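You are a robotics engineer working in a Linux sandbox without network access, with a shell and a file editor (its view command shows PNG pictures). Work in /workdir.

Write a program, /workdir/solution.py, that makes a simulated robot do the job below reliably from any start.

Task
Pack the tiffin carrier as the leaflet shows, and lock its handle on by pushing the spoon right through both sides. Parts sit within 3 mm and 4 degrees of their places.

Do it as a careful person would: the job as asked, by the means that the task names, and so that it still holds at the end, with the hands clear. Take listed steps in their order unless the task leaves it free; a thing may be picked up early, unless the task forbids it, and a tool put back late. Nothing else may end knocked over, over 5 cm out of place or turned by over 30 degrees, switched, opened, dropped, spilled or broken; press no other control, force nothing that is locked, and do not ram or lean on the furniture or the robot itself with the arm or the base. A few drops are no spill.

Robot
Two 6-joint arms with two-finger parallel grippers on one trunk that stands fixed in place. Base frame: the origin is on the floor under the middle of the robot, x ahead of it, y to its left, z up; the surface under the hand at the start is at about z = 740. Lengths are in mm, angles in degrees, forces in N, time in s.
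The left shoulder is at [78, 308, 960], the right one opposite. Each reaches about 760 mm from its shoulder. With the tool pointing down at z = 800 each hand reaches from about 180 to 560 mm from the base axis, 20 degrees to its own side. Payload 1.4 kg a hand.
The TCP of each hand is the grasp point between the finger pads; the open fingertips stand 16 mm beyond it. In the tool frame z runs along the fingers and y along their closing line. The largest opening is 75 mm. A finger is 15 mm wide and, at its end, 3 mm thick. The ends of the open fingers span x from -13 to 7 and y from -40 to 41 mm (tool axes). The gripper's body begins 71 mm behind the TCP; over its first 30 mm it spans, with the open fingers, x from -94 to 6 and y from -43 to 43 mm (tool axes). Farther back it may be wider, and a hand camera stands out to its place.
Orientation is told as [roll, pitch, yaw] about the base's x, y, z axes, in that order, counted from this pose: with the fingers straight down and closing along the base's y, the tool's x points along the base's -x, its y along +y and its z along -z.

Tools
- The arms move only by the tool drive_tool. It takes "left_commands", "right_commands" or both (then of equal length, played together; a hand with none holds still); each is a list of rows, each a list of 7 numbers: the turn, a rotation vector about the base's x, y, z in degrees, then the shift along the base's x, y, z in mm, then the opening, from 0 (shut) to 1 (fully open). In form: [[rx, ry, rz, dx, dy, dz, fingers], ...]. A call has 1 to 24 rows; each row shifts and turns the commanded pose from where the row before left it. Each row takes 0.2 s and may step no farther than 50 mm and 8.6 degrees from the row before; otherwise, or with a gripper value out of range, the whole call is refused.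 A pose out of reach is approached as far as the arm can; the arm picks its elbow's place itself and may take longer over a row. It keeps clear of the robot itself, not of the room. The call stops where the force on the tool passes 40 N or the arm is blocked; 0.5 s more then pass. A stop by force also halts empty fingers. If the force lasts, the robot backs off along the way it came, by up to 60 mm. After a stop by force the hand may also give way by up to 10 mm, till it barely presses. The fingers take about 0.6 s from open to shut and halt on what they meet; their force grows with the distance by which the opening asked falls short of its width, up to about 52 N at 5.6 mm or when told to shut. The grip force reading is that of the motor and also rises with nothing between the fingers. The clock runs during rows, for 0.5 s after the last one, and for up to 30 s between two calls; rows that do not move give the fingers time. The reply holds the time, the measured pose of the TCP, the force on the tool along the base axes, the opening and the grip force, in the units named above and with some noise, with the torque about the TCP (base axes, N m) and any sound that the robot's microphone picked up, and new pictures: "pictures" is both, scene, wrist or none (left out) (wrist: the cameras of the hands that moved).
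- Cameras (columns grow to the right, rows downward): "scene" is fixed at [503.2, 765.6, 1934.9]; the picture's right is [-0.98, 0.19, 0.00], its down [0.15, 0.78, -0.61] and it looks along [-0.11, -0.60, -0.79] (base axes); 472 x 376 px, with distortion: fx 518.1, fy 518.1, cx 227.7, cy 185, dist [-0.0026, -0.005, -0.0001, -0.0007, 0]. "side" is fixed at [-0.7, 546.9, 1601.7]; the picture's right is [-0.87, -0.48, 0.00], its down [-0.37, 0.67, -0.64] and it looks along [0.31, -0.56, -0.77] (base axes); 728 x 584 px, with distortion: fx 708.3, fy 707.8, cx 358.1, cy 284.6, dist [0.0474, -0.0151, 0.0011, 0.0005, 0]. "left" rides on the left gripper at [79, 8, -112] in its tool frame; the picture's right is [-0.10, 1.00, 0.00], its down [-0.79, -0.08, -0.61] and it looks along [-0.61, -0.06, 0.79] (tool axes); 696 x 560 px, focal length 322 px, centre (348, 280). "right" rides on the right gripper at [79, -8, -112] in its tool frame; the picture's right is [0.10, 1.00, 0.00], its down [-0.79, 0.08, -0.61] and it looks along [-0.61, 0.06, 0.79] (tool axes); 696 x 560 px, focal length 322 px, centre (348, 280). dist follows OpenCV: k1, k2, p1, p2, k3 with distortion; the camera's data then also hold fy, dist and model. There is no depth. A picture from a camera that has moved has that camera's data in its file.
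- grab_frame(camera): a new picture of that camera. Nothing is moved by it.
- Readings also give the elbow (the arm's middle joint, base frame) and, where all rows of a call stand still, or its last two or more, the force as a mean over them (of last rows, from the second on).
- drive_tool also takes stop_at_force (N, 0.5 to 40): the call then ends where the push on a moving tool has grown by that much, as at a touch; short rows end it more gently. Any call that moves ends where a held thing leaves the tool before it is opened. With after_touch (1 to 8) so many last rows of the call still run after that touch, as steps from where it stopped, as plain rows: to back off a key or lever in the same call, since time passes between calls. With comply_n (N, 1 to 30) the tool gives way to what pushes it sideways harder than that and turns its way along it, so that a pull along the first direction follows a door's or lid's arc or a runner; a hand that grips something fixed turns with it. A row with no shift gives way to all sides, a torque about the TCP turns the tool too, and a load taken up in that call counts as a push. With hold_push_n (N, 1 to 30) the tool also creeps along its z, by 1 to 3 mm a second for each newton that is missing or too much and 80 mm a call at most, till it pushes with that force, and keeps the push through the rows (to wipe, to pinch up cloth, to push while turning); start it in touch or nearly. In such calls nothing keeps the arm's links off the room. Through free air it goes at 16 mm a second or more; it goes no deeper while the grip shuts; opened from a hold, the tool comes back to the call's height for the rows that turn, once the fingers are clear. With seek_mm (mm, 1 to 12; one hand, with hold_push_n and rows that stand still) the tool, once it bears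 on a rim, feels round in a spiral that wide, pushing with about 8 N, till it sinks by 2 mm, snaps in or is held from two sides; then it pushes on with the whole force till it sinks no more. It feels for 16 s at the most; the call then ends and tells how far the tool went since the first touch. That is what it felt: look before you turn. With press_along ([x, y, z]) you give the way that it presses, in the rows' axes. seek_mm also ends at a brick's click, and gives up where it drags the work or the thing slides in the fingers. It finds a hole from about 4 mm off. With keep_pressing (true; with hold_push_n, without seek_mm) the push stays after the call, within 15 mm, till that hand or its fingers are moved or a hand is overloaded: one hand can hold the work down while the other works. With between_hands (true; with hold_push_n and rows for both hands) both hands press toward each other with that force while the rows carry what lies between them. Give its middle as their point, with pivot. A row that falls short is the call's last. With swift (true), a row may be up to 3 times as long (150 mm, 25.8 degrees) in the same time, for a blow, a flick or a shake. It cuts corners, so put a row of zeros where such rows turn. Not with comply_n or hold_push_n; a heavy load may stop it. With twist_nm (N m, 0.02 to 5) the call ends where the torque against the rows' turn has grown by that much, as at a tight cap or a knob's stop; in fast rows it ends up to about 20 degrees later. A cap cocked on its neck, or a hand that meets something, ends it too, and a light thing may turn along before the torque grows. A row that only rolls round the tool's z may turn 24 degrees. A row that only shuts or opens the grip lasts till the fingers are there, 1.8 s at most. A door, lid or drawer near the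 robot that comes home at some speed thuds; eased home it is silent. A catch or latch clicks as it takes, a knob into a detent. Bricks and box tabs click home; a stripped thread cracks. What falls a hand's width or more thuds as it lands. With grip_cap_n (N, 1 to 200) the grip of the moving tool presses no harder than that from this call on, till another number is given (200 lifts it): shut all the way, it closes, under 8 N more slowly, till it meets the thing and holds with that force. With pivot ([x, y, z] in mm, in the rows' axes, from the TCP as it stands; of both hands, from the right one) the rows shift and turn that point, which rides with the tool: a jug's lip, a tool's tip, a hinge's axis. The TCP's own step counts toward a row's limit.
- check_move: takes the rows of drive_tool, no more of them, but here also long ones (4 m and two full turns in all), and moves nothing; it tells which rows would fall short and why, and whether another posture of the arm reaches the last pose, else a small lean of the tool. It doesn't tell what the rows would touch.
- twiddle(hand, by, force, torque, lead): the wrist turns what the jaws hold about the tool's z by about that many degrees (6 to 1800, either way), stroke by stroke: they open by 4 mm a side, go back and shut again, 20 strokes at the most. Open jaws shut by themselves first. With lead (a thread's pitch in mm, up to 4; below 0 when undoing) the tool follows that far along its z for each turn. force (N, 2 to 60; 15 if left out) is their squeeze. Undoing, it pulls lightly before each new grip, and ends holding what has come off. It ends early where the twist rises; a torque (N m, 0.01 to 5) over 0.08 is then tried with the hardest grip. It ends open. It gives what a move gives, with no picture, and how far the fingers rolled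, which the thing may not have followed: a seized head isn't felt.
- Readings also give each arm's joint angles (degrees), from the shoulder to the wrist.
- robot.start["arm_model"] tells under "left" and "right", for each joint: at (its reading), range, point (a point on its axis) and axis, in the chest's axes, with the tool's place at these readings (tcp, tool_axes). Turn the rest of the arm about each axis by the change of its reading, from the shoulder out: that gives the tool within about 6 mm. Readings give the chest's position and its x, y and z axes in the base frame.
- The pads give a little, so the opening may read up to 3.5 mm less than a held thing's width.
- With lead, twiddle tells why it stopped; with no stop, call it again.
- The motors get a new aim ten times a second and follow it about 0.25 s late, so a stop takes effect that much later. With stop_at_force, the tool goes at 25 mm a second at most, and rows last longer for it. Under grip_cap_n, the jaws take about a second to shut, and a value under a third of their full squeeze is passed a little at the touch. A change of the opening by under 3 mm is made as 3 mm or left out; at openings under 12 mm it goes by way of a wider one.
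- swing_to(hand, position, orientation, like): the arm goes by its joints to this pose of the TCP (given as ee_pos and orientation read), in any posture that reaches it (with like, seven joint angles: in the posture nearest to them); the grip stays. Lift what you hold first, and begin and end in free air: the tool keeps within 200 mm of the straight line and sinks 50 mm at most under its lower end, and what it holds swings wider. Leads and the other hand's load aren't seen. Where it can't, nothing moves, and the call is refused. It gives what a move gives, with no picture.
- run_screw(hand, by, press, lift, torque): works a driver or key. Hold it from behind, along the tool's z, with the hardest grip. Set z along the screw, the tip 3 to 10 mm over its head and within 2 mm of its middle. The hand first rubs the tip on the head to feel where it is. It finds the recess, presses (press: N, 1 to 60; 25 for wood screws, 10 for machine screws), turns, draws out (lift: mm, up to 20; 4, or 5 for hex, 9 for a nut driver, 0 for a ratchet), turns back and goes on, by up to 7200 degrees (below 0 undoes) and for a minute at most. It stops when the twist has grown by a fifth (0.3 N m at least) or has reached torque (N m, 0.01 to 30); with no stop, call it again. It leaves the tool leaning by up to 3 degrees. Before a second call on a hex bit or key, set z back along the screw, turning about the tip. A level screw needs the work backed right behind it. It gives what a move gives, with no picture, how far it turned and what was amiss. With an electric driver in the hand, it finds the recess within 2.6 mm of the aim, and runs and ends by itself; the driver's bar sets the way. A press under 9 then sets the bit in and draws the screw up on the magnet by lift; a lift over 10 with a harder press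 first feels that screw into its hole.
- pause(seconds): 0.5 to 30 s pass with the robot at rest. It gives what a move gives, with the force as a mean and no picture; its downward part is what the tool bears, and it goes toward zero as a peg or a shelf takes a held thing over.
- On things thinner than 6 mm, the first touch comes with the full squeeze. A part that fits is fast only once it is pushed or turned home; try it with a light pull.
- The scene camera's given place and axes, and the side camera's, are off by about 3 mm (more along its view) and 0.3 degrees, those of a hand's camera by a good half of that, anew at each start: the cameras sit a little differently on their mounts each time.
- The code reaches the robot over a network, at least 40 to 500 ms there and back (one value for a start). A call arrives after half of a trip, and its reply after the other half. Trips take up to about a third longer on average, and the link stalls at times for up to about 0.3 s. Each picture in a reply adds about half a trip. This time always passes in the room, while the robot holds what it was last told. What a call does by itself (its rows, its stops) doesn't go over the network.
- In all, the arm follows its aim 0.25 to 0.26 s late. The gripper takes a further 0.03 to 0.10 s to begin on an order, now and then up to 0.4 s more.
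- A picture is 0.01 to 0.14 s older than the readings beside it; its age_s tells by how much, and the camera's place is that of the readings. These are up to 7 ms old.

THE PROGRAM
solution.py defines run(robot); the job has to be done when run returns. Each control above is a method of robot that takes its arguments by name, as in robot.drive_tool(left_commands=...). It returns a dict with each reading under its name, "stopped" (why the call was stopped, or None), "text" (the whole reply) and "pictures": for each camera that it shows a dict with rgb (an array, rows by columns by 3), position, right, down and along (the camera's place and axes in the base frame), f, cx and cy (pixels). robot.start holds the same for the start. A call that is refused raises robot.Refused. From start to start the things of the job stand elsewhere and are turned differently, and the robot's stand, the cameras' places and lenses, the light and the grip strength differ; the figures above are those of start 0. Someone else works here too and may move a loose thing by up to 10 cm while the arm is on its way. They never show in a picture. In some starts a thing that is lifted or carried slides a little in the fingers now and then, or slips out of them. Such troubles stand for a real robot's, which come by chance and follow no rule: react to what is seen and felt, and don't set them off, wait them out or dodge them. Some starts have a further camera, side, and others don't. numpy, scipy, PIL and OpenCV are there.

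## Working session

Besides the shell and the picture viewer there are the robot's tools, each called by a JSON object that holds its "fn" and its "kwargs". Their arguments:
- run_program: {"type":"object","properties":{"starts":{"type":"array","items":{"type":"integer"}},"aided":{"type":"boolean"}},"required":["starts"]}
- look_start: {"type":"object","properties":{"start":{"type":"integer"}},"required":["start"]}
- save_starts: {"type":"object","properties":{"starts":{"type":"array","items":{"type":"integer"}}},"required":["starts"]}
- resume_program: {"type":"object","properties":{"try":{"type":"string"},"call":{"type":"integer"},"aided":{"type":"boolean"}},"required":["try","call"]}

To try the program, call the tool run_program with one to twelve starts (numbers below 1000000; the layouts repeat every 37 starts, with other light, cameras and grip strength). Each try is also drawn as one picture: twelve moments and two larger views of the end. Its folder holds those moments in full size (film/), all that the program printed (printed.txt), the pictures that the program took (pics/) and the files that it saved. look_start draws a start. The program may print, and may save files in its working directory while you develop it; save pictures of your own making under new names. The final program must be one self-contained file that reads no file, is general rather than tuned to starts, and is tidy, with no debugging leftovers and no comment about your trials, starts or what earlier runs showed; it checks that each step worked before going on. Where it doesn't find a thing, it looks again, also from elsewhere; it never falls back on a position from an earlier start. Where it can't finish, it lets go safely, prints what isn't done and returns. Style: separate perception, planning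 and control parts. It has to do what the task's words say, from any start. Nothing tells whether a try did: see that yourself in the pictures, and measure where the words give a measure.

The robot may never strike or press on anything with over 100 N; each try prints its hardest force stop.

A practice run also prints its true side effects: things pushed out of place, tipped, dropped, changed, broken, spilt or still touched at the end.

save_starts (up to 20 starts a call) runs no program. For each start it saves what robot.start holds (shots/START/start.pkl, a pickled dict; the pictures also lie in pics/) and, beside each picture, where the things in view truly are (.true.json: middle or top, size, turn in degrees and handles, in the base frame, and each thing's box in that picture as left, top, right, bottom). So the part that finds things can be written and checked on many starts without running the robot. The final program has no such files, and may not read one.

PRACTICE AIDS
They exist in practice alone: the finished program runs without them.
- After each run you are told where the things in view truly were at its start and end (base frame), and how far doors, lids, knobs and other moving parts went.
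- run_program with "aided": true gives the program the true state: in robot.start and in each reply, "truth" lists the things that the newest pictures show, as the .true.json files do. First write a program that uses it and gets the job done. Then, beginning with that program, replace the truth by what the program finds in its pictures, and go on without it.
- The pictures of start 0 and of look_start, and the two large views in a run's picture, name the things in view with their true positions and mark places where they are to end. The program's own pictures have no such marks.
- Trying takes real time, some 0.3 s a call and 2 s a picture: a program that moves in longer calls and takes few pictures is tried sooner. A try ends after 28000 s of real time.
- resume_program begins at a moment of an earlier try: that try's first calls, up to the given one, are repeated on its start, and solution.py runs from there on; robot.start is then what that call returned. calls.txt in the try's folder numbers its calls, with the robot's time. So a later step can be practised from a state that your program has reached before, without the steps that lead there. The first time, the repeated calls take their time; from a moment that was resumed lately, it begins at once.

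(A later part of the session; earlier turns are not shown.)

```bash
cd /workdir && wc -l src/* && cat src/10_geometry* src/20_shapes*
```

```text
   250 src/10_geometry.py
   186 src/20_shapes.py
   204 src/30_estimate.py
   511 src/40_vision.py
   425 src/50_planning.py
   165 src/60_hand.py
   195 src/65_moves.py
   182 src/70_job.py
  2118 total
"""Packs the tiffin carrier and locks its handle on with the spoon.

Perception fits outline models of the parts to the hand cameras' pictures; one
Kalman filter holds the places of the parts and the errors of both arms.
Planning searches for grasps and paths that are in reach and clear of the room.
Control drives the soft arms along them and checks each step by sight.

Lengths are in mm and angles in degrees. Poses are 4 x 4 matrices. A twist is
a small turn and shift [rx, ry, rz, dx, dy, dz], with the turn in radians.
"""
import collections
import contextlib
import functools
import itertools
import math

import cv2
import numpy as np
from scipy.linalg import block_diag
from scipy.ndimage import gaussian_filter
from scipy.spatial import ConvexHull, cKDTree
from scipy.spatial.transform import Rotation

# =============================================================================
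# Geometry
# =============================================================================

DEG = np.pi / 180
UP = np.array([0.0, 0.0, 1.0])
FINGERS_DOWN = np.diag([-1.0, 1.0, -1.0, 1.0])


def pose(shift=(0, 0, 0), turn=(0, 0, 0)):
    """The pose with this origin and this rotation vector."""
    result = np.eye(4)
    result[:3, :3] = cv2.Rodrigues(np.asarray(turn, float) * DEG)[0]
    result[:3, 3] = shift
    return result


def yawed(angle):
    return pose(turn=(0, 0, angle))


def shifted(place, shift):
    """The pose moved along the base axes."""
    result = place.copy()
    result[..., :3, 3] += shift
    return result


def inverse(place):
    result = np.eye(4)
    result[:3, :3] = place[:3, :3].T
    result[:3, 3] = -place[:3, 3] @ place[:3, :3]
    return result


def apply(place, points):
    return np.asarray(points, float) @ place[:3, :3].T + place[:3, 3]


def turn_of(matrix):
    return Rotation.from_matrix(matrix[:3, :3]).as_rotvec() / DEG


def yaw_of(place):
    return np.arctan2(place[1, 0], place[0, 0]) / DEG


def tilt_of(place):
    return np.arccos(np.clip(place[2, 2], -1, 1)) / DEG


def unit(vectors):
    return vectors / (np.linalg.norm(vectors, axis=-1, keepdims=True) + 1e-12)


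def twisted(twist):
    return pose(twist[3:], twist[:3] / DEG)


def adjoint(place):
    """Takes a twist in the pose's own axes to the same twist in its parent's."""
    result = np.zeros((6, 6))
    result[:3, :3] = result[3:, 3:] = place[:3, :3]
    x, y, z = place[:3, 3]
    result[3:, :3] = np.array([[0, -z, y], [z, 0, -x], [-y, x, 0]]) @ place[:3, :3]
    return result


def spread(tilt, yaw, level, height):
    """Standard deviations of a twist."""
    return np.array([tilt * DEG, tilt * DEG, yaw * DEG, level, level, height])


def between(start, end, step, turn_step=5.0):
    """Evenly spaced poses on the straight way from start to end, without start."""
    shift = end[:3, 3] - start[:3, 3]
    turn = turn_of(end[:3, :3] @ start[:3, :3].T)
    count = int(max(np.linalg.norm(shift) / step, np.linalg.norm(turn) / turn_step)) + 1
    shares = np.arange(1, count + 1)[:, None] / count
    result = np.tile(np.eye(4), (count, 1, 1))
    result[:, :3, :3] = Rotation.from_rotvec(shares * turn * DEG).as_matrix() @ start[:3, :3]
    result[:, :3, 3] = start[:3, 3] + shares * shift
    return result


class Hull:
    """A convex solid."""

    def __init__(self, corners):
        self.corners = np.array(corners, float)
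        self.planes = np.unique(ConvexHull(self.corners).equations.round(5), axis=0)

    def distance(self, points):
        return (points @ self.planes[:, :3].T + self.planes[:, 3]).max(axis=-1)

    def hides(self, eye, points, margin):
        """Whether the solid, grown by margin, lies between the eye and each point."""
        at_eye = self.planes[:, :3] @ eye + self.planes[:, 3] - margin
        rate = (points - eye) @ self.planes[:, :3].T + 1e-9
        share = -at_eye / rate
        enters = np.where(rate < 0, share, 0).max(axis=1)
        leaves = np.where(rate > 0, share, 1).min(axis=1)
        return np.maximum(enters, 0) < np.minimum(leaves, 1)


class Box(Hull):
    def __init__(self, xs, ys, zs):
        super().__init__(list(itertools.product(xs, ys, zs)))
        self.middle = self.corners.mean(axis=0)
        self.half = np.ptp(self.corners, axis=0) / 2

    def distance(self, points):
        out = np.abs(points - self.middle) - self.half
        return np.linalg.norm(np.maximum(out, 0), axis=-1) + np.minimum(out.max(axis=-1), 0)


class Tube:
    """A round wall about the z axis, or a full cylinder where inner is 0."""

    def __init__(self, inner, outer, bottom, top):
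        self.inner, self.outer = inner or -outer, outer
        self.bottom, self.top = bottom, top
        self.corners = np.array(list(itertools.product(*[(-outer, outer)] * 2, (bottom, top))))

    def distance(self, points):
        radius, z = np.hypot(points[..., 0], points[..., 1]), points[..., 2]
        across = np.maximum(self.inner - radius, radius - self.outer)
        along = np.maximum(self.bottom - z, z - self.top)
        return (np.hypot(np.maximum(across, 0), np.maximum(along, 0))
                + np.minimum(np.maximum(across, along), 0))

    def hides(self, eye, points, margin):
        ray = points - eye + 1e-9
        levels = np.array([[self.bottom - margin], [self.top + margin]])
        first, last = np.sort(np.clip((levels - eye[2]) / ray[:, 2], 0, 1), axis=0)
        nearest = np.clip(-(ray[:, :2] @ eye[:2]) / (ray[:, :2] ** 2).sum(axis=1), first, last)
        radii = [np.linalg.norm(eye[:2] + s[:, None] * ray[:, :2], axis=1)
                 for s in (first, last, nearest)]
        return ((first < last) & (radii[2] < self.outer + margin)
                & (np.maximum(radii[0], radii[1]) > self.inner - margin))


class Balls:
    def __init__(self, middles, radius):
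        self.tree, self.radius = cKDTree(middles), radius
        self.corners = np.vstack([middles - radius, middles + radius])

    def distance(self, points):
        return self.tree.query(points)[0] - self.radius


class Chain:
    """The kinematics of one arm: a swivel, three parallel joints, and a wrist of two."""

    JOINTS = [0, 1, 3, 4, 5, 6]
    LINK_MASSES = np.array([1.4, 1.0, 0.45, 0.4, 0.7])
    BALL_RADIUS = 42.0

    def __init__(self, model, chest):
        self.points = np.array(model["point"])[self.JOINTS] + chest
        self.axes = unit(np.array(model["axis"])[self.JOINTS])
        self.limits = np.array(model["range"])[self.JOINTS]
        self.zero = np.array(model["at"])[self.JOINTS]
        self.tool = pose(np.array(model["tcp"]) + chest, turn_of(np.array(model["tool_axes"]).T))
        # Restate the model in the square posture: upper arm up, forearm ahead, tool down.
        square = np.array([0.0, 0.0, 90.0, 90.0, 90.0, 0.0])
        self.tool, self.points, self.axes = self.forward(square)
        self.zero = square
        self.wrist = np.r_[self.points[5, :2], self.points[4, 2]]
        self.senses = np.sign(self.axes.sum(axis=1))
        # In the arm's plane, a link is the complex number: height + i * reach.
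        self.links = np.diff(np.vstack([self.points[:4], self.wrist]), axis=0) @ [1j, 0, 1]

    def forward(self, joints):
        """The tool's pose, and a point on each joint's axis with its direction."""
        moved, points, axes = np.eye(4), [], []
        for point, axis, angle in zip(self.points, self.axes, joints - self.zero):
            points.append(apply(moved, point))
            axes.append(moved[:3, :3] @ axis)
            turn = pose(turn=axis * angle)
            turn[:3, 3] = point - turn[:3, :3] @ point
            moved = moved @ turn
        return moved @ self.tool, np.array(points), np.array(axes)

    def weight_torques(self, joints, load=0.0, load_at=(0, 0, 0)):
        """The torques (N m) that the arm's weight and a load (kg) put on the joints."""
        tool, points, axes = self.forward(joints)
        middles = np.array([points[1:3].mean(axis=0), points[2:4].mean(axis=0), points[4],
                            points[5], points[5] + 40 * tool[:3, 2], apply(tool, load_at)])
        weights = -9.81e-3 * np.r_[self.LINK_MASSES, load][:, None] * UP
        return np.array([axes[j] @ np.cross(middles - points[j], weights)[max(j - 1, 0):].sum(0)
                         for j in range(6)])

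    def solve(self, tools, errors=0.0):
        """Joint angles for a stack of tool poses, and how far each posture is from a limit."""
        turns = tools[:, :3, :3]
        wrist = tools[:, :3, 3] + turns @ apply(inverse(self.tool), self.wrist) - self.points[0]
        swivel = np.arctan2(wrist[:, 1], wrist[:, 0])
        ahead = np.c_[np.cos(swivel), np.sin(swivel), 0 * swivel]
        aside = np.cross(UP, ahead)
        fingers = turns[:, :, 2]
        lean = np.arcsin(np.clip((fingers * aside).sum(axis=1), -1, 1))
        pitch = np.arctan2((fingers * ahead).sum(axis=1), -fingers[:, 2])
        roll = np.arctan2((turns[:, :, 0] * aside).sum(axis=1),
                          (turns[:, :, 1] * aside).sum(axis=1))
        shoulder, upper, fore, hand = self.links
        span = (wrist[:, 2] + 1j * np.hypot(wrist[:, 0], wrist[:, 1])
                - shoulder - hand * np.exp(-1j * pitch))
        cosine = (abs(span) ** 2 - abs(upper) ** 2 - abs(fore) ** 2) / (2 * abs(upper * fore))
        bend = np.arccos(np.clip(cosine, -1, 1))
        second = np.angle(span / (abs(upper) + abs(fore) * np.exp(1j * bend)) / upper)
        third = bend - np.angle(fore / upper)
        angles = np.c_[swivel, second, third, -pitch - second - third, lean, -roll] / DEG
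        joints = self.zero + angles * self.senses
        least, greatest = self.limits.T + errors
        room = np.minimum(joints - least, greatest - joints).min(axis=1)
        return joints, np.minimum(room, (abs(upper) + abs(fore) - abs(span) - 2) / 3)

    def balls(self, joints):
        """For a stack of joint angles, the middles of balls that cover forearm and wrist."""
        angles = (joints - self.zero) * self.senses * DEG
        turns = np.exp(1j * np.cumsum(angles[:, 1:4], axis=1))
        elbow, bend, wrist = (self.links[0] + np.cumsum(self.links[1:] * turns, axis=1)).T
        flat = np.array([*np.linspace(elbow, bend, 6), wrist, wrist + 68j * turns[:, 2]]).T
        return self.points[0] + np.stack([flat.imag * np.cos(angles[:, :1]),
                                          flat.imag * np.sin(angles[:, :1]), flat.real], axis=-1)


# =============================================================================
# The shapes of the parts and of the gripper
# =============================================================================

TABLE_TOP = 740.0


def ring(radius, z, ridge=0.0, count=48):
    """Outline samples: rows of a point, its tangent, and the width of a bright ridge or 0."""
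    angles = np.linspace(0, 2 * np.pi, count, endpoint=False)
    cos, sin, ones = np.cos(angles), np.sin(angles), np.ones(count)
    return np.c_[radius * cos, radius * sin, z * ones, -sin, cos, 0 * ones, ridge * ones]


def lines(corners, spacing=5.0, closed=False):
    """Outline samples along the straight lines through these corners."""
    corners = np.array(list(corners) + list(corners[:1]) * closed, float)
    samples = []
    for start, end in zip(corners[:-1], corners[1:]):
        count = max(2, round(np.linalg.norm(end - start) / spacing))
        samples += [np.r_[start + (end - start) * (k + 0.5) / count, unit(end - start), 0]
                    for k in range(count)]
    return np.array(samples)


def moved(samples, place):
    return np.c_[apply(place, samples[:, :3]), samples[:, 3:6] @ place[:3, :3].T, samples[:, 6]]


def mirrored(samples, axis):
    signs = np.ones(7)
    signs[[axis, axis + 3]] = -1
    return np.vstack([samples, samples * signs])


def both_ends(xs, ys, zs):
    return [Box(xs, ys, zs), Box(-np.array(xs), ys, zs)]


def disc(inner, outer, z):
    return np.vstack([ring(radius, z, count=count)
                      for radius, count in zip(np.linspace(inner, outer, 3), (5, 9, 16))])


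class Shape:
    """A kind of thing in its own axes: z up from the middle of its foot, x along its length.

    Its patches are pairs of a colour and the points where that colour shows. Its symmetry
    is the least turn that leaves it the same, or 0 if it is round.
    """

    def __init__(self, outline, solids, patches, radius, symmetry=0, height=0.0):
        self.outline, self.solids = np.vstack(outline), solids
        self.patches = [(colour, points[:, :3]) for colour, points in patches]
        self.radius, self.symmetry = radius, symmetry
        self.lie = Lie(pose(UP * height), self.patches, symmetry)
        self.points = np.vstack([self.outline[::3, :3], self.outline[::3, :3] * (1, 1, 0)])


# A way to rest on the table: the pose, the patches that then show, and the range of turns.
Lie = collections.namedtuple("Lie", "place patches turns")

TIN_WALL, TIN_PITCH, TIN_FLOOR = 51.6, 39.0, 7.0
FRAME_FLOOR, HANDLE_SEAT, SPOON_SEAT, FRAME_HEIGHT = 8.0, 179.5, 187.0, 212.0
REST_HEIGHT = 16.0


def tin(food=None):
    rim, wall = ring(TIN_WALL, 43.1, 2.4, 72), Tube(51, 52.4, 4, 43)
    if not food:
        return Shape([rim, ring(52.7, 43), ring(50.5, 42.9), ring(51, 5.2)],
                     [wall, Tube(0, 50, 0, 4.5)],
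                     [("steel", disc(6, 45, 44.5)), ("no steel", ring(61, 44.5, count=24))], 53)
    return Shape([rim, ring(52.2, 16.4, count=32), ring(52.2, 29, count=32)],
                 [wall, Tube(0, 50, 0, 24)],
                 [(food, disc(6, 45, 44.5)), ("no " + food, ring(61, 44.5, count=24))], 53)


def cup(food):
    return Shape([ring(20.15, 25.3, 2, 32), ring(21.2, 25.3, count=32), ring(20.6, 0.6, count=32)],
                 [Tube(19.4, 20.8, 0, 25), Tube(0, 20, 0, 20)],
                 [(food, disc(3, 15, 26.5)), ("no " + food, ring(27, 26.5, count=24))], 21)


LID = Shape([ring(52.9, 6.3, count=72), ring(10, 25, count=20), ring(11, 10.4, count=20)],
            [Tube(0, 52.5, 0, 6), Tube(0, 25, 0, 9), Tube(0, 10.4, 0, 25.2)],
            [("black", disc(1, 6, 26)), ("steel", disc(28, 46, 10)),
             ("no steel", ring(62, 7, count=24))], 53)
UPRIGHT = np.vstack([
    mirrored(lines([(58, 12, 12), (58, 12, 170)], 14), 1),
    mirrored(lines([(55, 12, 12), (55, 12, 205)], 14), 1),
    lines([(58, -12, 170), (58, -12, 206), (57.6, -8, 212),
           (57.6, 8, 212), (58, 12, 206), (58, 12, 170)], 5),
    lines([(55.4, -8, 212), (55.4, 8, 212)]), lines([(58, -10, 206), (58, 10, 206)]),
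    lines([(58, -7.5, 191), (58, -7.5, 198), (58, 7.5, 198), (58, 7.5, 191)], 4, True)])
FRAME = Shape(
    [ring(56.8, 12), ring(50.3, 7.5), mirrored(UPRIGHT, 0)],
    [Tube(0, 57, 0, 7), Tube(51, 57, 0, 12)] + both_ends((55, 58), (-12, 12), (0, 211)),
    [("steel", disc(6, 48, 12.5)), ("no steel", ring(66, 12.5, count=24))], 57, 180)
HANDLE_END = np.vstack([
    lines([(62, -16, 0), (62, -16, 35), (62, 16, 35), (62, 16, 0)], 5, True),
    lines([(62, -7.5, 11.5), (62, -7.5, 18.5), (62, 7.5, 18.5), (62, 7.5, 11.5)], 3, True),
    lines([(62, -16, 32.4), (62, 16, 32.4)], 8),
    mirrored(lines([(62, 16, 0), (51.5, 16, 0), (51.5, 16, 32.5)]), 1),
    lines([(45, -6.9, 35), (45, -6.9, 66.3), (45, 6.9, 66.3), (45, 6.9, 35)], 5, True)])
HANDLE = Shape(
    [mirrored(lines([(-62, 16, 35), (62, 16, 35)], 7), 1), mirrored(HANDLE_END, 0),
     mirrored(lines([(-38, 6.6, 68.7), (38, 6.6, 68.7)], 7), 1),
     mirrored(lines([(-38, 6.6, 55), (38, 6.6, 55)], 7), 1)],
    [Box((-62, 62), (-16, 16), (32.5, 35)), Box((-42, 42), (-6.6, 6.6), (55, 68.7))]
    + both_ends((51.5, 62), (-16, 16), (0, 35)) + both_ends((42, 45), (-6.9, 6.9), (33, 66.3)),
    [("black", lines([(-38, 0, 69), (38, 0, 69)])),
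     ("no black", mirrored(lines([(-38, 22, 69), (38, 22, 69)], 10), 1)),
     ("steel", mirrored(lines([(-58, 10, 35.5), (58, 10, 35.5)], 10), 1))], 30, 180)
SPOON = Shape(
    [mirrored(lines([(45, 5.9, 6), (-79, 5.9, 6)], 7), 1),
     mirrored(lines([(45, 5.9, 4), (-79, 5.9, 4)], 7), 1),
     lines([(-79, -5.9, 6), (-91, -2, 5.7), (-91, 2, 5.7), (-79, 5.9, 6)], 2),
     lines([(-91, 0, 4.6), (-91, 0, 5.4)], 0.16),
     lines(ring(1, 8, count=20)[:, :3] * (22.1, 15.6, 1) + (69, 0, 0), closed=True)],
    [Box((-91, 47), (-5.9, 5.9), (4, 6.3)), Box((53, 85), (-11, 11), (0, 7.5))],
    [("steel", lines([(-80, 0, 7), (45, 0, 7)], 10)),
     ("no steel", mirrored(lines([(-80, 13, 7), (30, 13, 7)], 15), 1)),
     ("steel", disc(3, 10, 8)[:, :3] + (69, 0, 0)),
     ("no steel", ring(28, 8, count=12)[:, :3] + (69, 0, 0))], 0, 360, REST_HEIGHT)
REST = Shape(
    [mirrored(lines([(-60, 17.7, 4.3), (60, 17.7, 4.3)], 8), 1),
     mirrored(lines([(45, -18, 20), (45, 18, 20), (55, 18, 20), (55, -18, 20)], 4, True), 0)],
    [Box((-60, 60), (-18, 18), (0, 4))] + both_ends((45, 55), (-18, 18), (0, 20)),
    [("wood", mirrored(lines([(-54, 14, 5), (54, 14, 5)], 9), 1)),
     ("wood", mirrored(mirrored(lines([(50, 9, 20.5), (50, 17, 20.5)], 2), 0), 1))], 0, 180)
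LEAFLET = Shape(
    [lines([(-210, 38, 265), (-210, -96, 4.5), (210, -96, 4.5), (210, 38, 265)], 12)],
    [Hull([(x, y, z) for x in (-210, 210) for y, z in ((-96, 0), (96, 0), (38, 265))])],
    [("steel", lines([(-200, -91, 16), (200, -91, 16)], 20)),
     ("no steel", lines([(-200, -108, 0), (200, -108, 0)], 20)),
     ("steel", mirrored(lines([(200, -91, 16), (200, -70, 58)], 10), 0)),
     ("no steel", mirrored(lines([(222, -96, 0), (222, -86, 20)]), 0))], 0, 360)

SHAPES = {"rice tin": tin("yellow"), "bean tin": tin("red"), "spinach tin": tin("green"),
          "lid": LID, "empty tin": tin(), "frame": FRAME, "pickle cup": cup("red"),
          "curd cup": cup("steel"), "handle": HANDLE, "rest": REST, "spoon": SPOON,
          "leaflet": LEAFLET}
FALLEN_LIES = {
    SPOON: [SPOON.lie._replace(place=pose(UP * height, (0, pitch, 0)))
            for height, pitch in ((-1.5, -1.4), (10, 8), (21, 18), (9, -8))],
    HANDLE: [Lie(pose(UP * 23.4, (103, 0, 0)),
                 [("black", lines([(-38, 7, 56), (38, 7, 56), (38, 7, 68), (-38, 7, 68)], 8)),
                  ("steel", mirrored(lines([(57, 16, 2), (57, 16, 34), (0, 16, 34)]), 0)),
                  ("table", lines([(-35, 0, 8), (35, 0, 8)], 8))], 360)]}

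# A finger's cross-sections in the tool's axes: z, least x, greatest x, thickness.
FINGER_SECTIONS = [(16, -5, 6, 2), (0, -20, 6, 5), (-20, -39, 6, 11), (-32, -50, 6, 17),
                   (-43, -65, 6, 23), (-45, -95, 6, 27), (-66, -95, 6, 27)]
HAND_SOLIDS = [Box((-97, 6), (-43, 43), (-90, -66)), Box((-94, -15), (-29, 29), (-106, -90)),
               Box((-73, -15), (-29, 29), (-175, -106))]
CAMERA_SOLIDS = [Box((-16, 75), (-12, 12), (-126, -114)), Box((72, 100), (-21, 21), (-135, -106))]
TRUNK_SOLIDS = [Box((-130, 173), (-435, 435), (790, 869)), Box((-110, -30), (-38, 38), (860, 1900))]
SHOULDER_SOLIDS = [Tube(0, 46, -60, 0), Tube(0, 64, 0, 90)]


@functools.lru_cache(maxsize=None)
def finger_solids(opening):
    return [Hull([(x, side * (opening / 2 + y), z) for z, least, greatest, thickness in pair
                  for x in (least, greatest) for y in (0, thickness)])
            for side in (-1, 1) for pair in zip(FINGER_SECTIONS[:-1], FINGER_SECTIONS[1:])]


@functools.lru_cache(maxsize=None)
def hand_balls(opening):
    """Rows of a middle and a radius that cover the gripper, with more to spare farther back."""
    sections, balls = np.array(FINGER_SECTIONS[::-1]).T, []
    for z in (16, 10, 3, -5, -14, -23, -32, -42, -52):
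        least, greatest, thickness = (np.interp(z, sections[0], row) for row in sections[1:])
        balls += [(x, side * (opening / 2 + y), z, 0) for side in (-1, 1) for y in (0, thickness)
                  for x in np.linspace(least, greatest, 2 + int((greatest - least) / 18))]
    balls += [(x, side * (opening / 2 + y), -53, 8)
              for side in (-1, 1) for y in (6, 20) for x in (-88, -76, -64)]
    balls += [(x, y, -78, 11) for x in np.linspace(-88, -3, 6) for y in np.linspace(-34, 34, 5)]
    balls += [(-44, 0, z, 28) for z in (-105, -125, -145)] + [(-84, 0, -98, 12)]
    balls += [(x, 0, -120, 10) for x in range(0, 75, 15)] + [(86, y, -120, 17) for y in (-8, 8)]
    balls = np.array(balls, float)
    balls[:, 3] += 1 + 0.03 * np.linalg.norm(balls[:, :3] - (0, 0, 16), axis=1)
    return balls
```

```bash
cd /workdir && cat src/50_planning*
```

```text
# =============================================================================
# Planning
# =============================================================================

ROOM_ROUND_FRAME = 128
NESTING_PLAY = 1.2
HANDY, AWKWARD = 24, 42


class Trouble(Exception):
    """A step cannot go on as planned."""


class Workspace:
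    """The room that one hand has among the things, the walls and the other arm."""

    def __init__(self, scene, side, ignored=()):
        self.arm, self.random = scene.arms[side], scene.random
        self.walls = scene.table[0, 0] + 640, scene.table[0, 1] + 3
        self.obstacles = [(inverse(thing.place), solid) for thing in scene.things.values()
                          if thing.found and thing.holder != side and thing not in ignored
                          for solid in thing.shape.solids]
        self.obstacles += [(np.eye(4), solid) for solid in TRUNK_SOLIDS]
        for arm in scene.arms.values():
            self.obstacles += [(inverse(arm.shoulder.place), solid) for solid in SHOULDER_SOLIDS]
            if arm is not self.arm and arm not in ignored:
                hand = apply(arm.place, hand_balls(round(arm.opening))[::2, :3])
                forearm = arm.chain.balls(arm.joints[None])[0]
                self.obstacles += [(np.eye(4), Balls(hand, 35)), (np.eye(4), Balls(forearm, 65))]

    def clearance(self, tools, balls, joints=None):
        """For each tool pose, how far these balls, and the arm at these joints, stay clear."""
        points = balls[:, :3] @ tools[:, :3, :3].transpose(0, 2, 1) + tools[:, None, :3, 3]
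        radii = balls[:, 3]
        if joints is not None:
            forearm = apply(self.arm.base, self.arm.chain.balls(joints))
            points = np.concatenate([points, forearm], axis=1)
            radii = np.r_[radii, np.full(forearm.shape[1], Chain.BALL_RADIUS)]
        gaps = np.minimum(points[..., 2] - TABLE_TOP,
                          np.minimum(self.walls[0] - points[..., 0], points[..., 1] - self.walls[1]))
        gaps = np.minimum(gaps - radii, 40).min(axis=1)
        low, high = (points - radii[:, None]).min(axis=1), (points + radii[:, None]).max(axis=1)
        for to_local, solid in self.obstacles:
            corners = apply(inverse(to_local), solid.corners)
            near = np.maximum(corners.min(axis=0) - high, low - corners.max(axis=0)).max(axis=1) < gaps
            if near.any():
                distances = solid.distance(apply(to_local, points[near].reshape(-1, 3)))
                gaps[near] = np.minimum(gaps[near], (distances.reshape(-1, len(radii)) - radii).min(axis=1))
        return gaps

    def frees_fingers(self, tool, *openings):
        """Whether the fingers can go from one opening to the other with the tool at this pose."""
        balls = np.vstack([hand_balls(round(opening)) for opening in np.linspace(*openings, 12)])
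        return self.clearance(tool[None], balls)[0] > 3

    def cost(self, tools, opening):
        """How awkward each tool pose is; infinite where it is out of reach or meets something."""
        joints, room = self.arm.true_joints(tools)
        costs, usable = np.full(len(tools), np.inf), room > 3
        if usable.any():
            gaps = self.clearance(tools[usable], hand_balls(opening), joints[usable])
            costs[usable] = (np.where(gaps > 0, 30 / (abs(gaps) + 3), np.inf) + 40 / room[usable]
                             + ((joints[usable, 4] - 90) / 45) ** 2)
        return costs


class Route:
    """A short way from one tool pose to another that is in reach and clear of everything.

    A stop on it is the tool's position, its turn about the vertical, and the share that is
    done of the remaining turn. So a thing that is level at both ends stays level.
    """

    def __init__(self, space, start, goal, balls):
        self.space, self.start, self.balls = space, start, balls
        ends = np.array([start, goal])
        joints, rooms = space.arm.true_joints(ends)
        self.room, self.end_gaps = min(3, rooms.min() - 0.5), space.clearance(ends, balls, joints)
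        sweep = ((joints[1] - joints[0]) * space.arm.chain.senses)[[0, 5]].sum()
        turn = yawed(-sweep) @ goal @ inverse(start)
        sweep += np.arctan2(turn[1, 0] - turn[0, 1], turn[0, 0] + turn[1, 1]) / DEG
        self.remainder = turn_of(yawed(-sweep) @ goal @ inverse(start))
        self.ends = np.array([[*start[:3, 3], 0, 0], [*goal[:3, 3], sweep, 1]])
        self.scales = np.array([1, 1, 1.3, 2, 2 * np.linalg.norm(self.remainder)])

    def tools(self, stops):
        turns = (Rotation.from_rotvec(stops[:, 3:4] * DEG * UP)
                 * Rotation.from_rotvec(stops[:, 4:] * DEG * self.remainder))
        tools = np.tile(np.eye(4), (len(stops), 1, 1))
        tools[:, :3, :3], tools[:, :3, 3] = turns.as_matrix() @ self.start[:3, :3], stops[:, :3]
        return tools

    def clear(self, stops, margin):
        tools = self.tools(stops)
        joints, rooms = self.space.arm.true_joints(tools)
        away = np.linalg.norm((stops[:, None] - self.ends) * self.scales, axis=2)
        wanted = np.minimum((self.end_gaps - 2 + 0.1 * away).min(axis=1), margin)
        return (rooms > self.room) & (self.space.clearance(tools, self.balls, joints) > wanted)

    def random_stop(self):
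        random = self.space.random
        stop = random.uniform(self.ends.min(axis=0) - (130, 130, 0, 50, 0),
                              self.ends.max(axis=0) + (100, 130, 0, 50, 0))
        stop[2] = random.uniform(self.ends[:, 2].min(), TABLE_TOP + 380)
        return stop

    def grow(self, tree, aim, margin):
        """Extends the nearest of a list of ways towards a stop; tells whether it got there."""
        way = tree[np.linalg.norm(([way[-1] for way in tree] - aim) * self.scales, axis=1).argmin()]
        leg = self.evenly([way[-1], aim], 16)[1:]
        count = np.r_[self.clear(leg, margin), False].argmin()
        tree += [[*way, stop] for stop in leg[:count]]
        return count == len(leg)

    def search(self, margin):
        """Grows ways from both ends at random till two meet; gives their stops, or None."""
        outward, inward = [[self.ends[0]]], [[self.ends[1]]]
        for first, second in [(outward, inward), (inward, outward)] * 150:
            if self.grow(first, second[-1][-1], margin):
                return outward[-1] + inward[-1][-2::-1]
            self.grow(first, self.random_stop(), margin)
        return None

    def shortened(self, stops, margin):
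        """Cuts corners at random, in all of a stop's numbers or in some, where that stays clear."""
        random, stops = self.space.random, self.evenly(stops, 16)
        for _ in range(70):
            first, last = np.sort(random.integers(-3, len(stops) + 3, 2).clip(0, len(stops) - 1))
            part = stops[first:last + 1]
            cut = np.where(random.random(5) < 0.7, np.linspace(part[0], part[-1], len(part)), part)
            if abs(cut - part).max() > 2 and self.clear(cut, margin).all():
                part[:] = cut
        return stops

    def evenly(self, stops, step):
        marks = np.r_[0, np.linalg.norm(np.diff(stops, axis=0) * self.scales, axis=1).cumsum()]
        even = np.linspace(0, marks[-1], 2 + int(marks[-1] / step))
        return np.array([np.interp(even, marks, values) for values in np.transpose(stops)]).T

    def poses(self):
        for margin in (18, 12, 7):
            stops = self.search(margin)
            if stops:
                return self.tools(self.evenly(self.shortened(stops, margin), 26)[1:])
        raise Trouble("there is no clear way for the hand")


def grasp(tip, heading=0.0, tilt=0.0, lean=0.0):
    """The tool's pose with its fingertips here, tilted ahead and leaning aside."""
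    return (pose(tip, (0, 0, heading)) @ pose(turn=(lean, 0, 0)) @ pose(turn=(0, -tilt, 0))
            @ FINGERS_DOWN @ pose((0, 0, -16)))


def backed_off(tools, distance):
    """The tool drawn back halfway between upward and along its fingers, square to their closing."""
    across = tools[..., :3, 1]
    return shifted(tools, distance * unit(UP - across * across[..., 2:] - tools[..., :3, 2]))


def load_balls(thing, grip):
    """Small balls, in the tool's axes, on the outline of a thing held with this grip."""
    points = apply(inverse(grip), thing.shape.points)
    return np.c_[points, np.full(len(points), 2.0)]


class Hold:
    """How a kind of thing is held.

    Its grips are pairs of a penalty and the tool's pose in the thing's axes. Its spins are
    pairs of a penalty and a turn of the grip, by default about the vertical; where the thing
    is not round, the closing fingers turn it into line.
    """

    def __init__(self, grips, width, mass, spins=None, loose=14):
        spins = spins or [(0, yawed(angle)) for angle in range(0, 360, 10)]
        self.penalties, self.grips = map(np.array, zip(*grips))
        self.spin_penalties, self.spins = map(np.array, zip(*spins))
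        self.width, self.wide, self.loose, self.mass = width, width + 18, width + loose, mass

    def fits(self, opening):
        """Whether shut fingers that stand this far apart have the thing between them."""
        return max(self.width - 6, 0.8) < opening < self.width + 8


def tin_hold(mass):
    return Hold([(((tilt - 10) / 9) ** 2,
                  grasp((tilt / 5 - 3, side * 50.8, 28.5 + abs(tilt) / 10), 0, tilt))
                 for side in (-1, 1) for tilt in (-20, -10, 0, 10, 20, 30, 40, 46, 52)], 3, mass)


CUP_HOLD = Hold([(((tilt - 12) / 16) ** 2, grasp((0, 0, 15), 0, tilt)) for tilt in range(-12, 49, 6)],
                42, 0.06, loose=8)
LID_HOLD = Hold([(((tilt - 12) / 14) ** 2, grasp((0, 0, 14), 0, tilt)) for tilt in range(-18, 46, 9)],
                21, 0.08)
HANDLE_BAR = UP * 62
HANDLE_HOLD = Hold(
    [(((tilt - 24) / 14) ** 2, grasp(HANDLE_BAR, 0, tilt) @ pose((4, 0, 12)))
     for tilt in range(-16, 73, 8)], 15, 0.1,
    [((skew / 10) ** 2, yawed(end + skew)) for end in (0, 180) for skew in range(-40, 41, 10)])
FALLEN_HANDLE_HOLD = Hold(
    [((tilt / 14) ** 2, pose(HANDLE_BAR, (-90, 0, 0)) @ grasp(UP * (abs(tilt) / 12 - 6), end, tilt))
     for end in (0, 180) for tilt in range(-20, 51, 10)], 15, 0.1,
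    [((skew / 6) ** 2, pose(HANDLE_BAR, (-13, 0, 0)) @ pose(turn=(0, skew, 0)) @ pose(-HANDLE_BAR))
     for skew in range(-20, 21, 10)])
SPOON_HOLD = Hold([(((tilt - 24) / 8) ** 2 + (lean / 4) ** 2 + (skew / 5) ** 2,
                    grasp((69, 0, 7 - abs(lean) / 8), 180 + skew, tilt, lean) @ pose((3, 0, 6)))
                   for skew in (-35, -20, -10, -5, 0, 5, 10, 20, 35) for tilt in (8, 16, 24, 32, 40)
                   for lean in (-16, -11, -6, 0, 6, 11, 16)], 31, 0.03, [(0, np.eye(4))])
FRAME_HOLD = Hold([(((tilt - 5) / 12) ** 2, grasp((end * 56.5, 0, 186), heading, tilt))
                   for end in (-1, 1) for heading in (-90, 90) for tilt in range(-10, 41, 10)],
                  3, 0.25, [(0, np.eye(4))])
HOLDS = {"frame": FRAME_HOLD, "rice tin": tin_hold(0.27), "spinach tin": tin_hold(0.22),
         "bean tin": tin_hold(0.21), "empty tin": tin_hold(0.08),
         "pickle cup": CUP_HOLD, "curd cup": CUP_HOLD,
         "lid": LID_HOLD, "handle": HANDLE_HOLD, "spoon": SPOON_HOLD}


class Target:
    """Where a thing is to go: level, at an offset from the foot of the stack or of a spot.

    Each of its ways lists the offsets, in its own axes, over which the thing may come in.
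    """

    def __init__(self, offset, ways, yaws=range(0, 360, 5), below=None, frame=None):
        self.offset, self.ways, self.yaws, self.below, self.frame = offset, ways, yaws, below, frame

    def place(self, shift=(0, 0, 0), yaw=0):
        foot = pose(UP * TABLE_TOP)
        if self.frame:
            # The parts nest with some play, which is used to keep them near the frame's axis.
            middle = self.below.place[:2, 3]
            inward = apply(self.frame.place, UP * self.offset[2])[:2] - middle
            middle = middle + unit(inward) * min(np.linalg.norm(inward), NESTING_PLAY)
            foot = pose((*middle, self.frame.place[2, 3]), UP * yaw_of(self.frame.place))
        return foot @ pose(np.add(self.offset, shift), UP * yaw)

    def entered_by(self, thing):
        """Whether a thing is on the last straight stretch to its place in the frame."""
        offset, entry = apply(inverse(self.place()), thing.place[:3, 3]), np.array(self.ways[-1][-1])
        nearest = entry * np.clip(offset @ entry / (entry @ entry), 0, 1)
        return bool(self.frame) and math.dist(offset, nearest) < 10

    def way_out(self, thing):
        """The shift (base axes) that takes a thing that has entered back out into free air."""
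        entry = self.place(self.ways[0][-1])[:3, 3]
        outward = unit(entry - self.place()[:3, 3])
        return outward * max((entry - thing.place[:3, 3]) @ outward, 0)


def side_ways(height):
    """The ways in between the uprights to a place at that height, from either side."""
    return [[(0, side * 70, lift), (0, side * 30, lift), (0, 0, lift)]
            for lift in np.arange(16, FRAME_HEIGHT - 15 - height, 35) for side in (-1, 1)]


def packing_targets(things):
    """The leaflet's steps in their order. The spoon's bowl ends on the frame's +x side."""
    frame = below = things["frame"]
    targets, height = {}, FRAME_FLOOR
    for name in ("rice tin", "spinach tin", "bean tin", "empty tin"):
        targets[name] = Target(UP * height, side_ways(height), below=below, frame=frame)
        below, height = things[name], height + TIN_PITCH
    for name, x in (("pickle cup", 24), ("curd cup", -24)):
        offset = x, 0, height - TIN_PITCH + TIN_FLOOR
        targets[name] = Target(offset, [[UP * 50]], below=below, frame=frame)
    targets["lid"] = Target(UP * height, side_ways(height), below=below, frame=frame)
    targets["handle"] = Target(UP * HANDLE_SEAT, [[UP * 62]], (0, 180), frame, frame)
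    targets["spoon"] = Target((17, 0, SPOON_SEAT), [[(150, 0, 0)]], (0,), frame, frame)
    return targets


Plan = collections.namedtuple("Plan", "cost side spin grip target yaw way", defaults=[None] * 6)
NO_PLAN = Plan(np.inf)


def cheapest(plans):
    return min(plans, key=lambda plan: plan.cost, default=NO_PLAN)


class Carry:
    """Plans how one hand takes a thing to a target, with the other arm out of the way."""

    def __init__(self, scene, side, thing):
        self.side, self.thing, self.hold = side, thing, HOLDS[thing.name]
        ignored = [thing, *scene.arms.values()]
        self.space = Workspace(scene, side, ignored)
        self.load_space = Workspace(scene, side, ignored + scene.stack())

    def from_place(self, place, target):
        fallen = self.thing.shape is HANDLE and tilt_of(place) > 60
        hold = FALLEN_HANDLE_HOLD if fallen else self.hold
        opening = hold.loose if self.thing.parent else hold.wide
        tools = (place @ hold.spins[:, None] @ hold.grips).reshape(-1, 4, 4)
        costs = self.space.cost(tools, opening) + self.space.cost(backed_off(tools, 55), opening)
        costs = costs.reshape(len(hold.spins), -1) + np.add.outer(hold.spin_penalties, hold.penalties)
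        return self.with_grips(hold.grips, target, costs.min(axis=0), hold.spins[costs.argmin(axis=0)])

    def with_grips(self, grips, target, grip_costs=(0.0,), spins=(None,)):
        tools = np.array([target.place(yaw=yaw) for yaw in target.yaws])[:, None] @ grips
        tools, loose, best = tools.reshape(-1, 4, 4), self.hold.loose, NO_PLAN
        costs = 2 * self.space.cost(tools, loose) + self.space.cost(backed_off(tools, 45), loose)
        costs = costs.reshape(-1, len(grips)) + grip_costs
        for turn, index in zip(*np.unravel_index(np.argsort(costs, axis=None)[:30], costs.shape)):
            grip, yaw = grips[index], target.yaws[turn]
            for way in target.ways:
                entry = target.place(way[0])[:2, 3]
                cost = costs[turn, index] + way[0][2] / 20 + math.dist(entry, self.thing.place[:2, 3]) / 40
                if cost + 2 < best.cost:
                    cost += self.way_cost([target.place(shift, yaw) @ grip for shift in way], grip)
                    best = cheapest([best, Plan(cost, self.side, spins[index], grip, target, yaw, way)])
        return best

    def way_cost(self, tools, grip):
        gap = self.load_space.clearance(np.array(tools), load_balls(self.thing, grip)).min()
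        return self.space.cost(np.array(tools), self.hold.width).max() + (30 / gap if gap > 6 else np.inf)


def plan_view(scene, side, thing, outline, direction, angle):
    """A tool pose from which a hand sees this outline of a thing, at that angle from a line."""
    points = apply(thing.place, outline[:, :3])
    middle = points.mean(axis=0)
    choices = np.array(list(itertools.product(range(-120, 121, 12), range(-10, 65, 12), (170, 210, 250, 300))))
    tools = np.array([grasp(middle, heading, tilt) @ pose((0.36 * distance - 79, 0, 128 - 0.93 * distance))
                      for heading, tilt, distance in choices])
    eyes = (tools @ scene.arms[side].mount)[:, :3, 3]
    rays = unit(eyes - middle)
    angles, elevations = np.arccos(abs(rays @ unit(direction))) / DEG, np.arcsin(rays[:, 2]) / DEG
    costs = (3 * Workspace(scene, side).cost(tools, 75) + choices[:, 2] / 15
             + abs(angles - angle) / 3 + np.maximum(20 - elevations, 0))
    if costs.min() == np.inf:
        raise Trouble(f"the {side} hand cannot get a view of the {thing.name}")
    return tools[min(np.argsort(costs)[:40], key=lambda index: (
        costs[index] - 25 * scene.unhidden(eyes[index], points, thing).mean()))]


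def free_gaps(scene, spots, ignored):
    """How far each of these spots on the table is from its edges and from the things on it."""
    gaps = np.minimum(spots - scene.table[0], scene.table[1] - spots).min(axis=1) - 15
    points = np.c_[spots, np.full(len(spots), TABLE_TOP + 10)]
    for to_local, solid in Workspace(scene, "left", [*ignored, *scene.arms.values()]).obstacles:
        gaps = np.minimum(gaps, solid.distance(apply(to_local, points)))
    return gaps


def table_spots(scene, thing, stand):
    """Free spots away from the frame's stand where a thing can be set down, the handiest first."""
    spots = TABLE_GRID[::5, ::5, :2].reshape(-1, 2)
    gaps = free_gaps(scene, spots, [thing]) - np.linalg.norm(thing.shape.points[:, :2], axis=1).max()
    free = (gaps > 10) & (np.linalg.norm(spots - stand, axis=1) > ROOM_ROUND_FRAME + 10)
    spots, gaps, chosen = spots[free], gaps[free], []
    for spot in spots[np.argsort(np.linalg.norm(spots - (350, 0), axis=1) + 2000 / gaps)]:
        if all(math.dist(spot, other) > 60 for other in chosen):
            chosen.append(spot)
    return [Target((*spot, 0), [[UP * 40]], range(0, 360, 15)) for spot in chosen[:10]]


def direct_carry(scene, thing, target):
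    if thing.holder:
        return Carry(scene, thing.holder, thing).with_grips(inverse(thing.local)[None], target)
    return cheapest(Carry(scene, side, thing).from_place(thing.place, target) for side in scene.arms)


def plan_carry(scene, thing, target):
    """The best way to bring a thing to its target, or to a spot from where it can get there."""
    best = direct_carry(scene, thing, target)
    if best.cost < (np.inf if thing.holder else AWKWARD):
        return best
    for spot in table_spots(scene, thing, target.place()[:2, 3]):
        turns = [(yaw,) for yaw in spot.yaws] if thing.shape.symmetry else [spot.yaws]
        for yaws in turns:
            first = direct_carry(scene, thing, Target(spot.offset, spot.ways, yaws))
            if first.cost + 10 < best.cost:
                onward = cheapest(Carry(scene, side, thing).from_place(spot.place(yaw=yaws[0]), target)
                                  for side in scene.arms)
                best = cheapest([best, first._replace(cost=first.cost + onward.cost)])
    if best.cost == np.inf:
        raise Trouble(f"no hand can bring the {thing.name} to its place")
    return best


def plan_aside(scene, thing):
    """The best way to set a held thing down on the table."""
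    spots = table_spots(scene, thing, scene.things["frame"].place[:2, 3])
    plan = cheapest(direct_carry(scene, thing, spot) for spot in spots)
    if plan.cost == np.inf:
        raise Trouble(f"there is no room to set the {thing.name} down")
    return plan


def stand_costs(scene, places):
    """For each of these poses of the frame, how awkward the right hand's last steps would be."""
    tools = np.array([grasp((23, 0, 195), 180, 6), grasp((-23, 0, 145), 180, 36),
                      grasp((0, 0, 275), 180, 32), grasp((236, 0, 190), 180, 24),
                      grasp((236, 0, 190), 180, 24, -24)])
    space = Workspace(scene, "right", [*scene.arms.values(), *map(scene.things.get, HOLDS)])
    costs = space.cost((places[:, None] @ tools).reshape(-1, 4, 4), 31)
    return costs.reshape(len(places), -1).sum(axis=1)


def plan_stand(scene):
    """The next thing to move, with its target, to have the frame stand handy; None if it does."""
    frame = scene.things["frame"]
    present = stand_costs(scene, frame.place[None])[0]
    if present < HANDY:
        return None
    movable = [thing for thing in map(scene.things.get, HOLDS)
               if thing.found and thing not in scene.stack() and thing.shape is not SPOON]
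    spots = frame.place[:2, 3] + np.mgrid[-225:121:15, -210:211:15].reshape(2, -1).T
    reach = np.linalg.norm(spots - scene.arms["right"].shoulder.place[:2, 3], axis=1)
    spots = spots[(abs(reach - 400) < 80) & (free_gaps(scene, spots, movable + scene.stack()) > 70)]
    places = np.array([pose((*spot, TABLE_TOP), UP * yaw) for spot in spots for yaw in range(-140, -90, 8)])
    in_the_way = [[thing for thing in movable
                   if math.dist(thing.place[:2, 3], place[:2, 3]) < ROOM_ROUND_FRAME] for place in places]
    costs = (stand_costs(scene, places) + [10 * len(things) for things in in_the_way]
             + np.linalg.norm((places - frame.place)[:, :3, 3], axis=1) / 25)
    for index in np.argsort(costs)[:12]:
        if costs[index] + 8 < present:
            spot, (thing, *_) = places[index, :2, 3], in_the_way[index] + [frame]
            targets = ([Target((*spot, 0), [[UP * 25]], [yaw_of(places[index])])] if thing is frame
                       else table_spots(scene, thing, spot))
            plan = cheapest(direct_carry(scene, thing, target) for target in targets)
            if plan.target:
                return thing, plan.target
    return None
```

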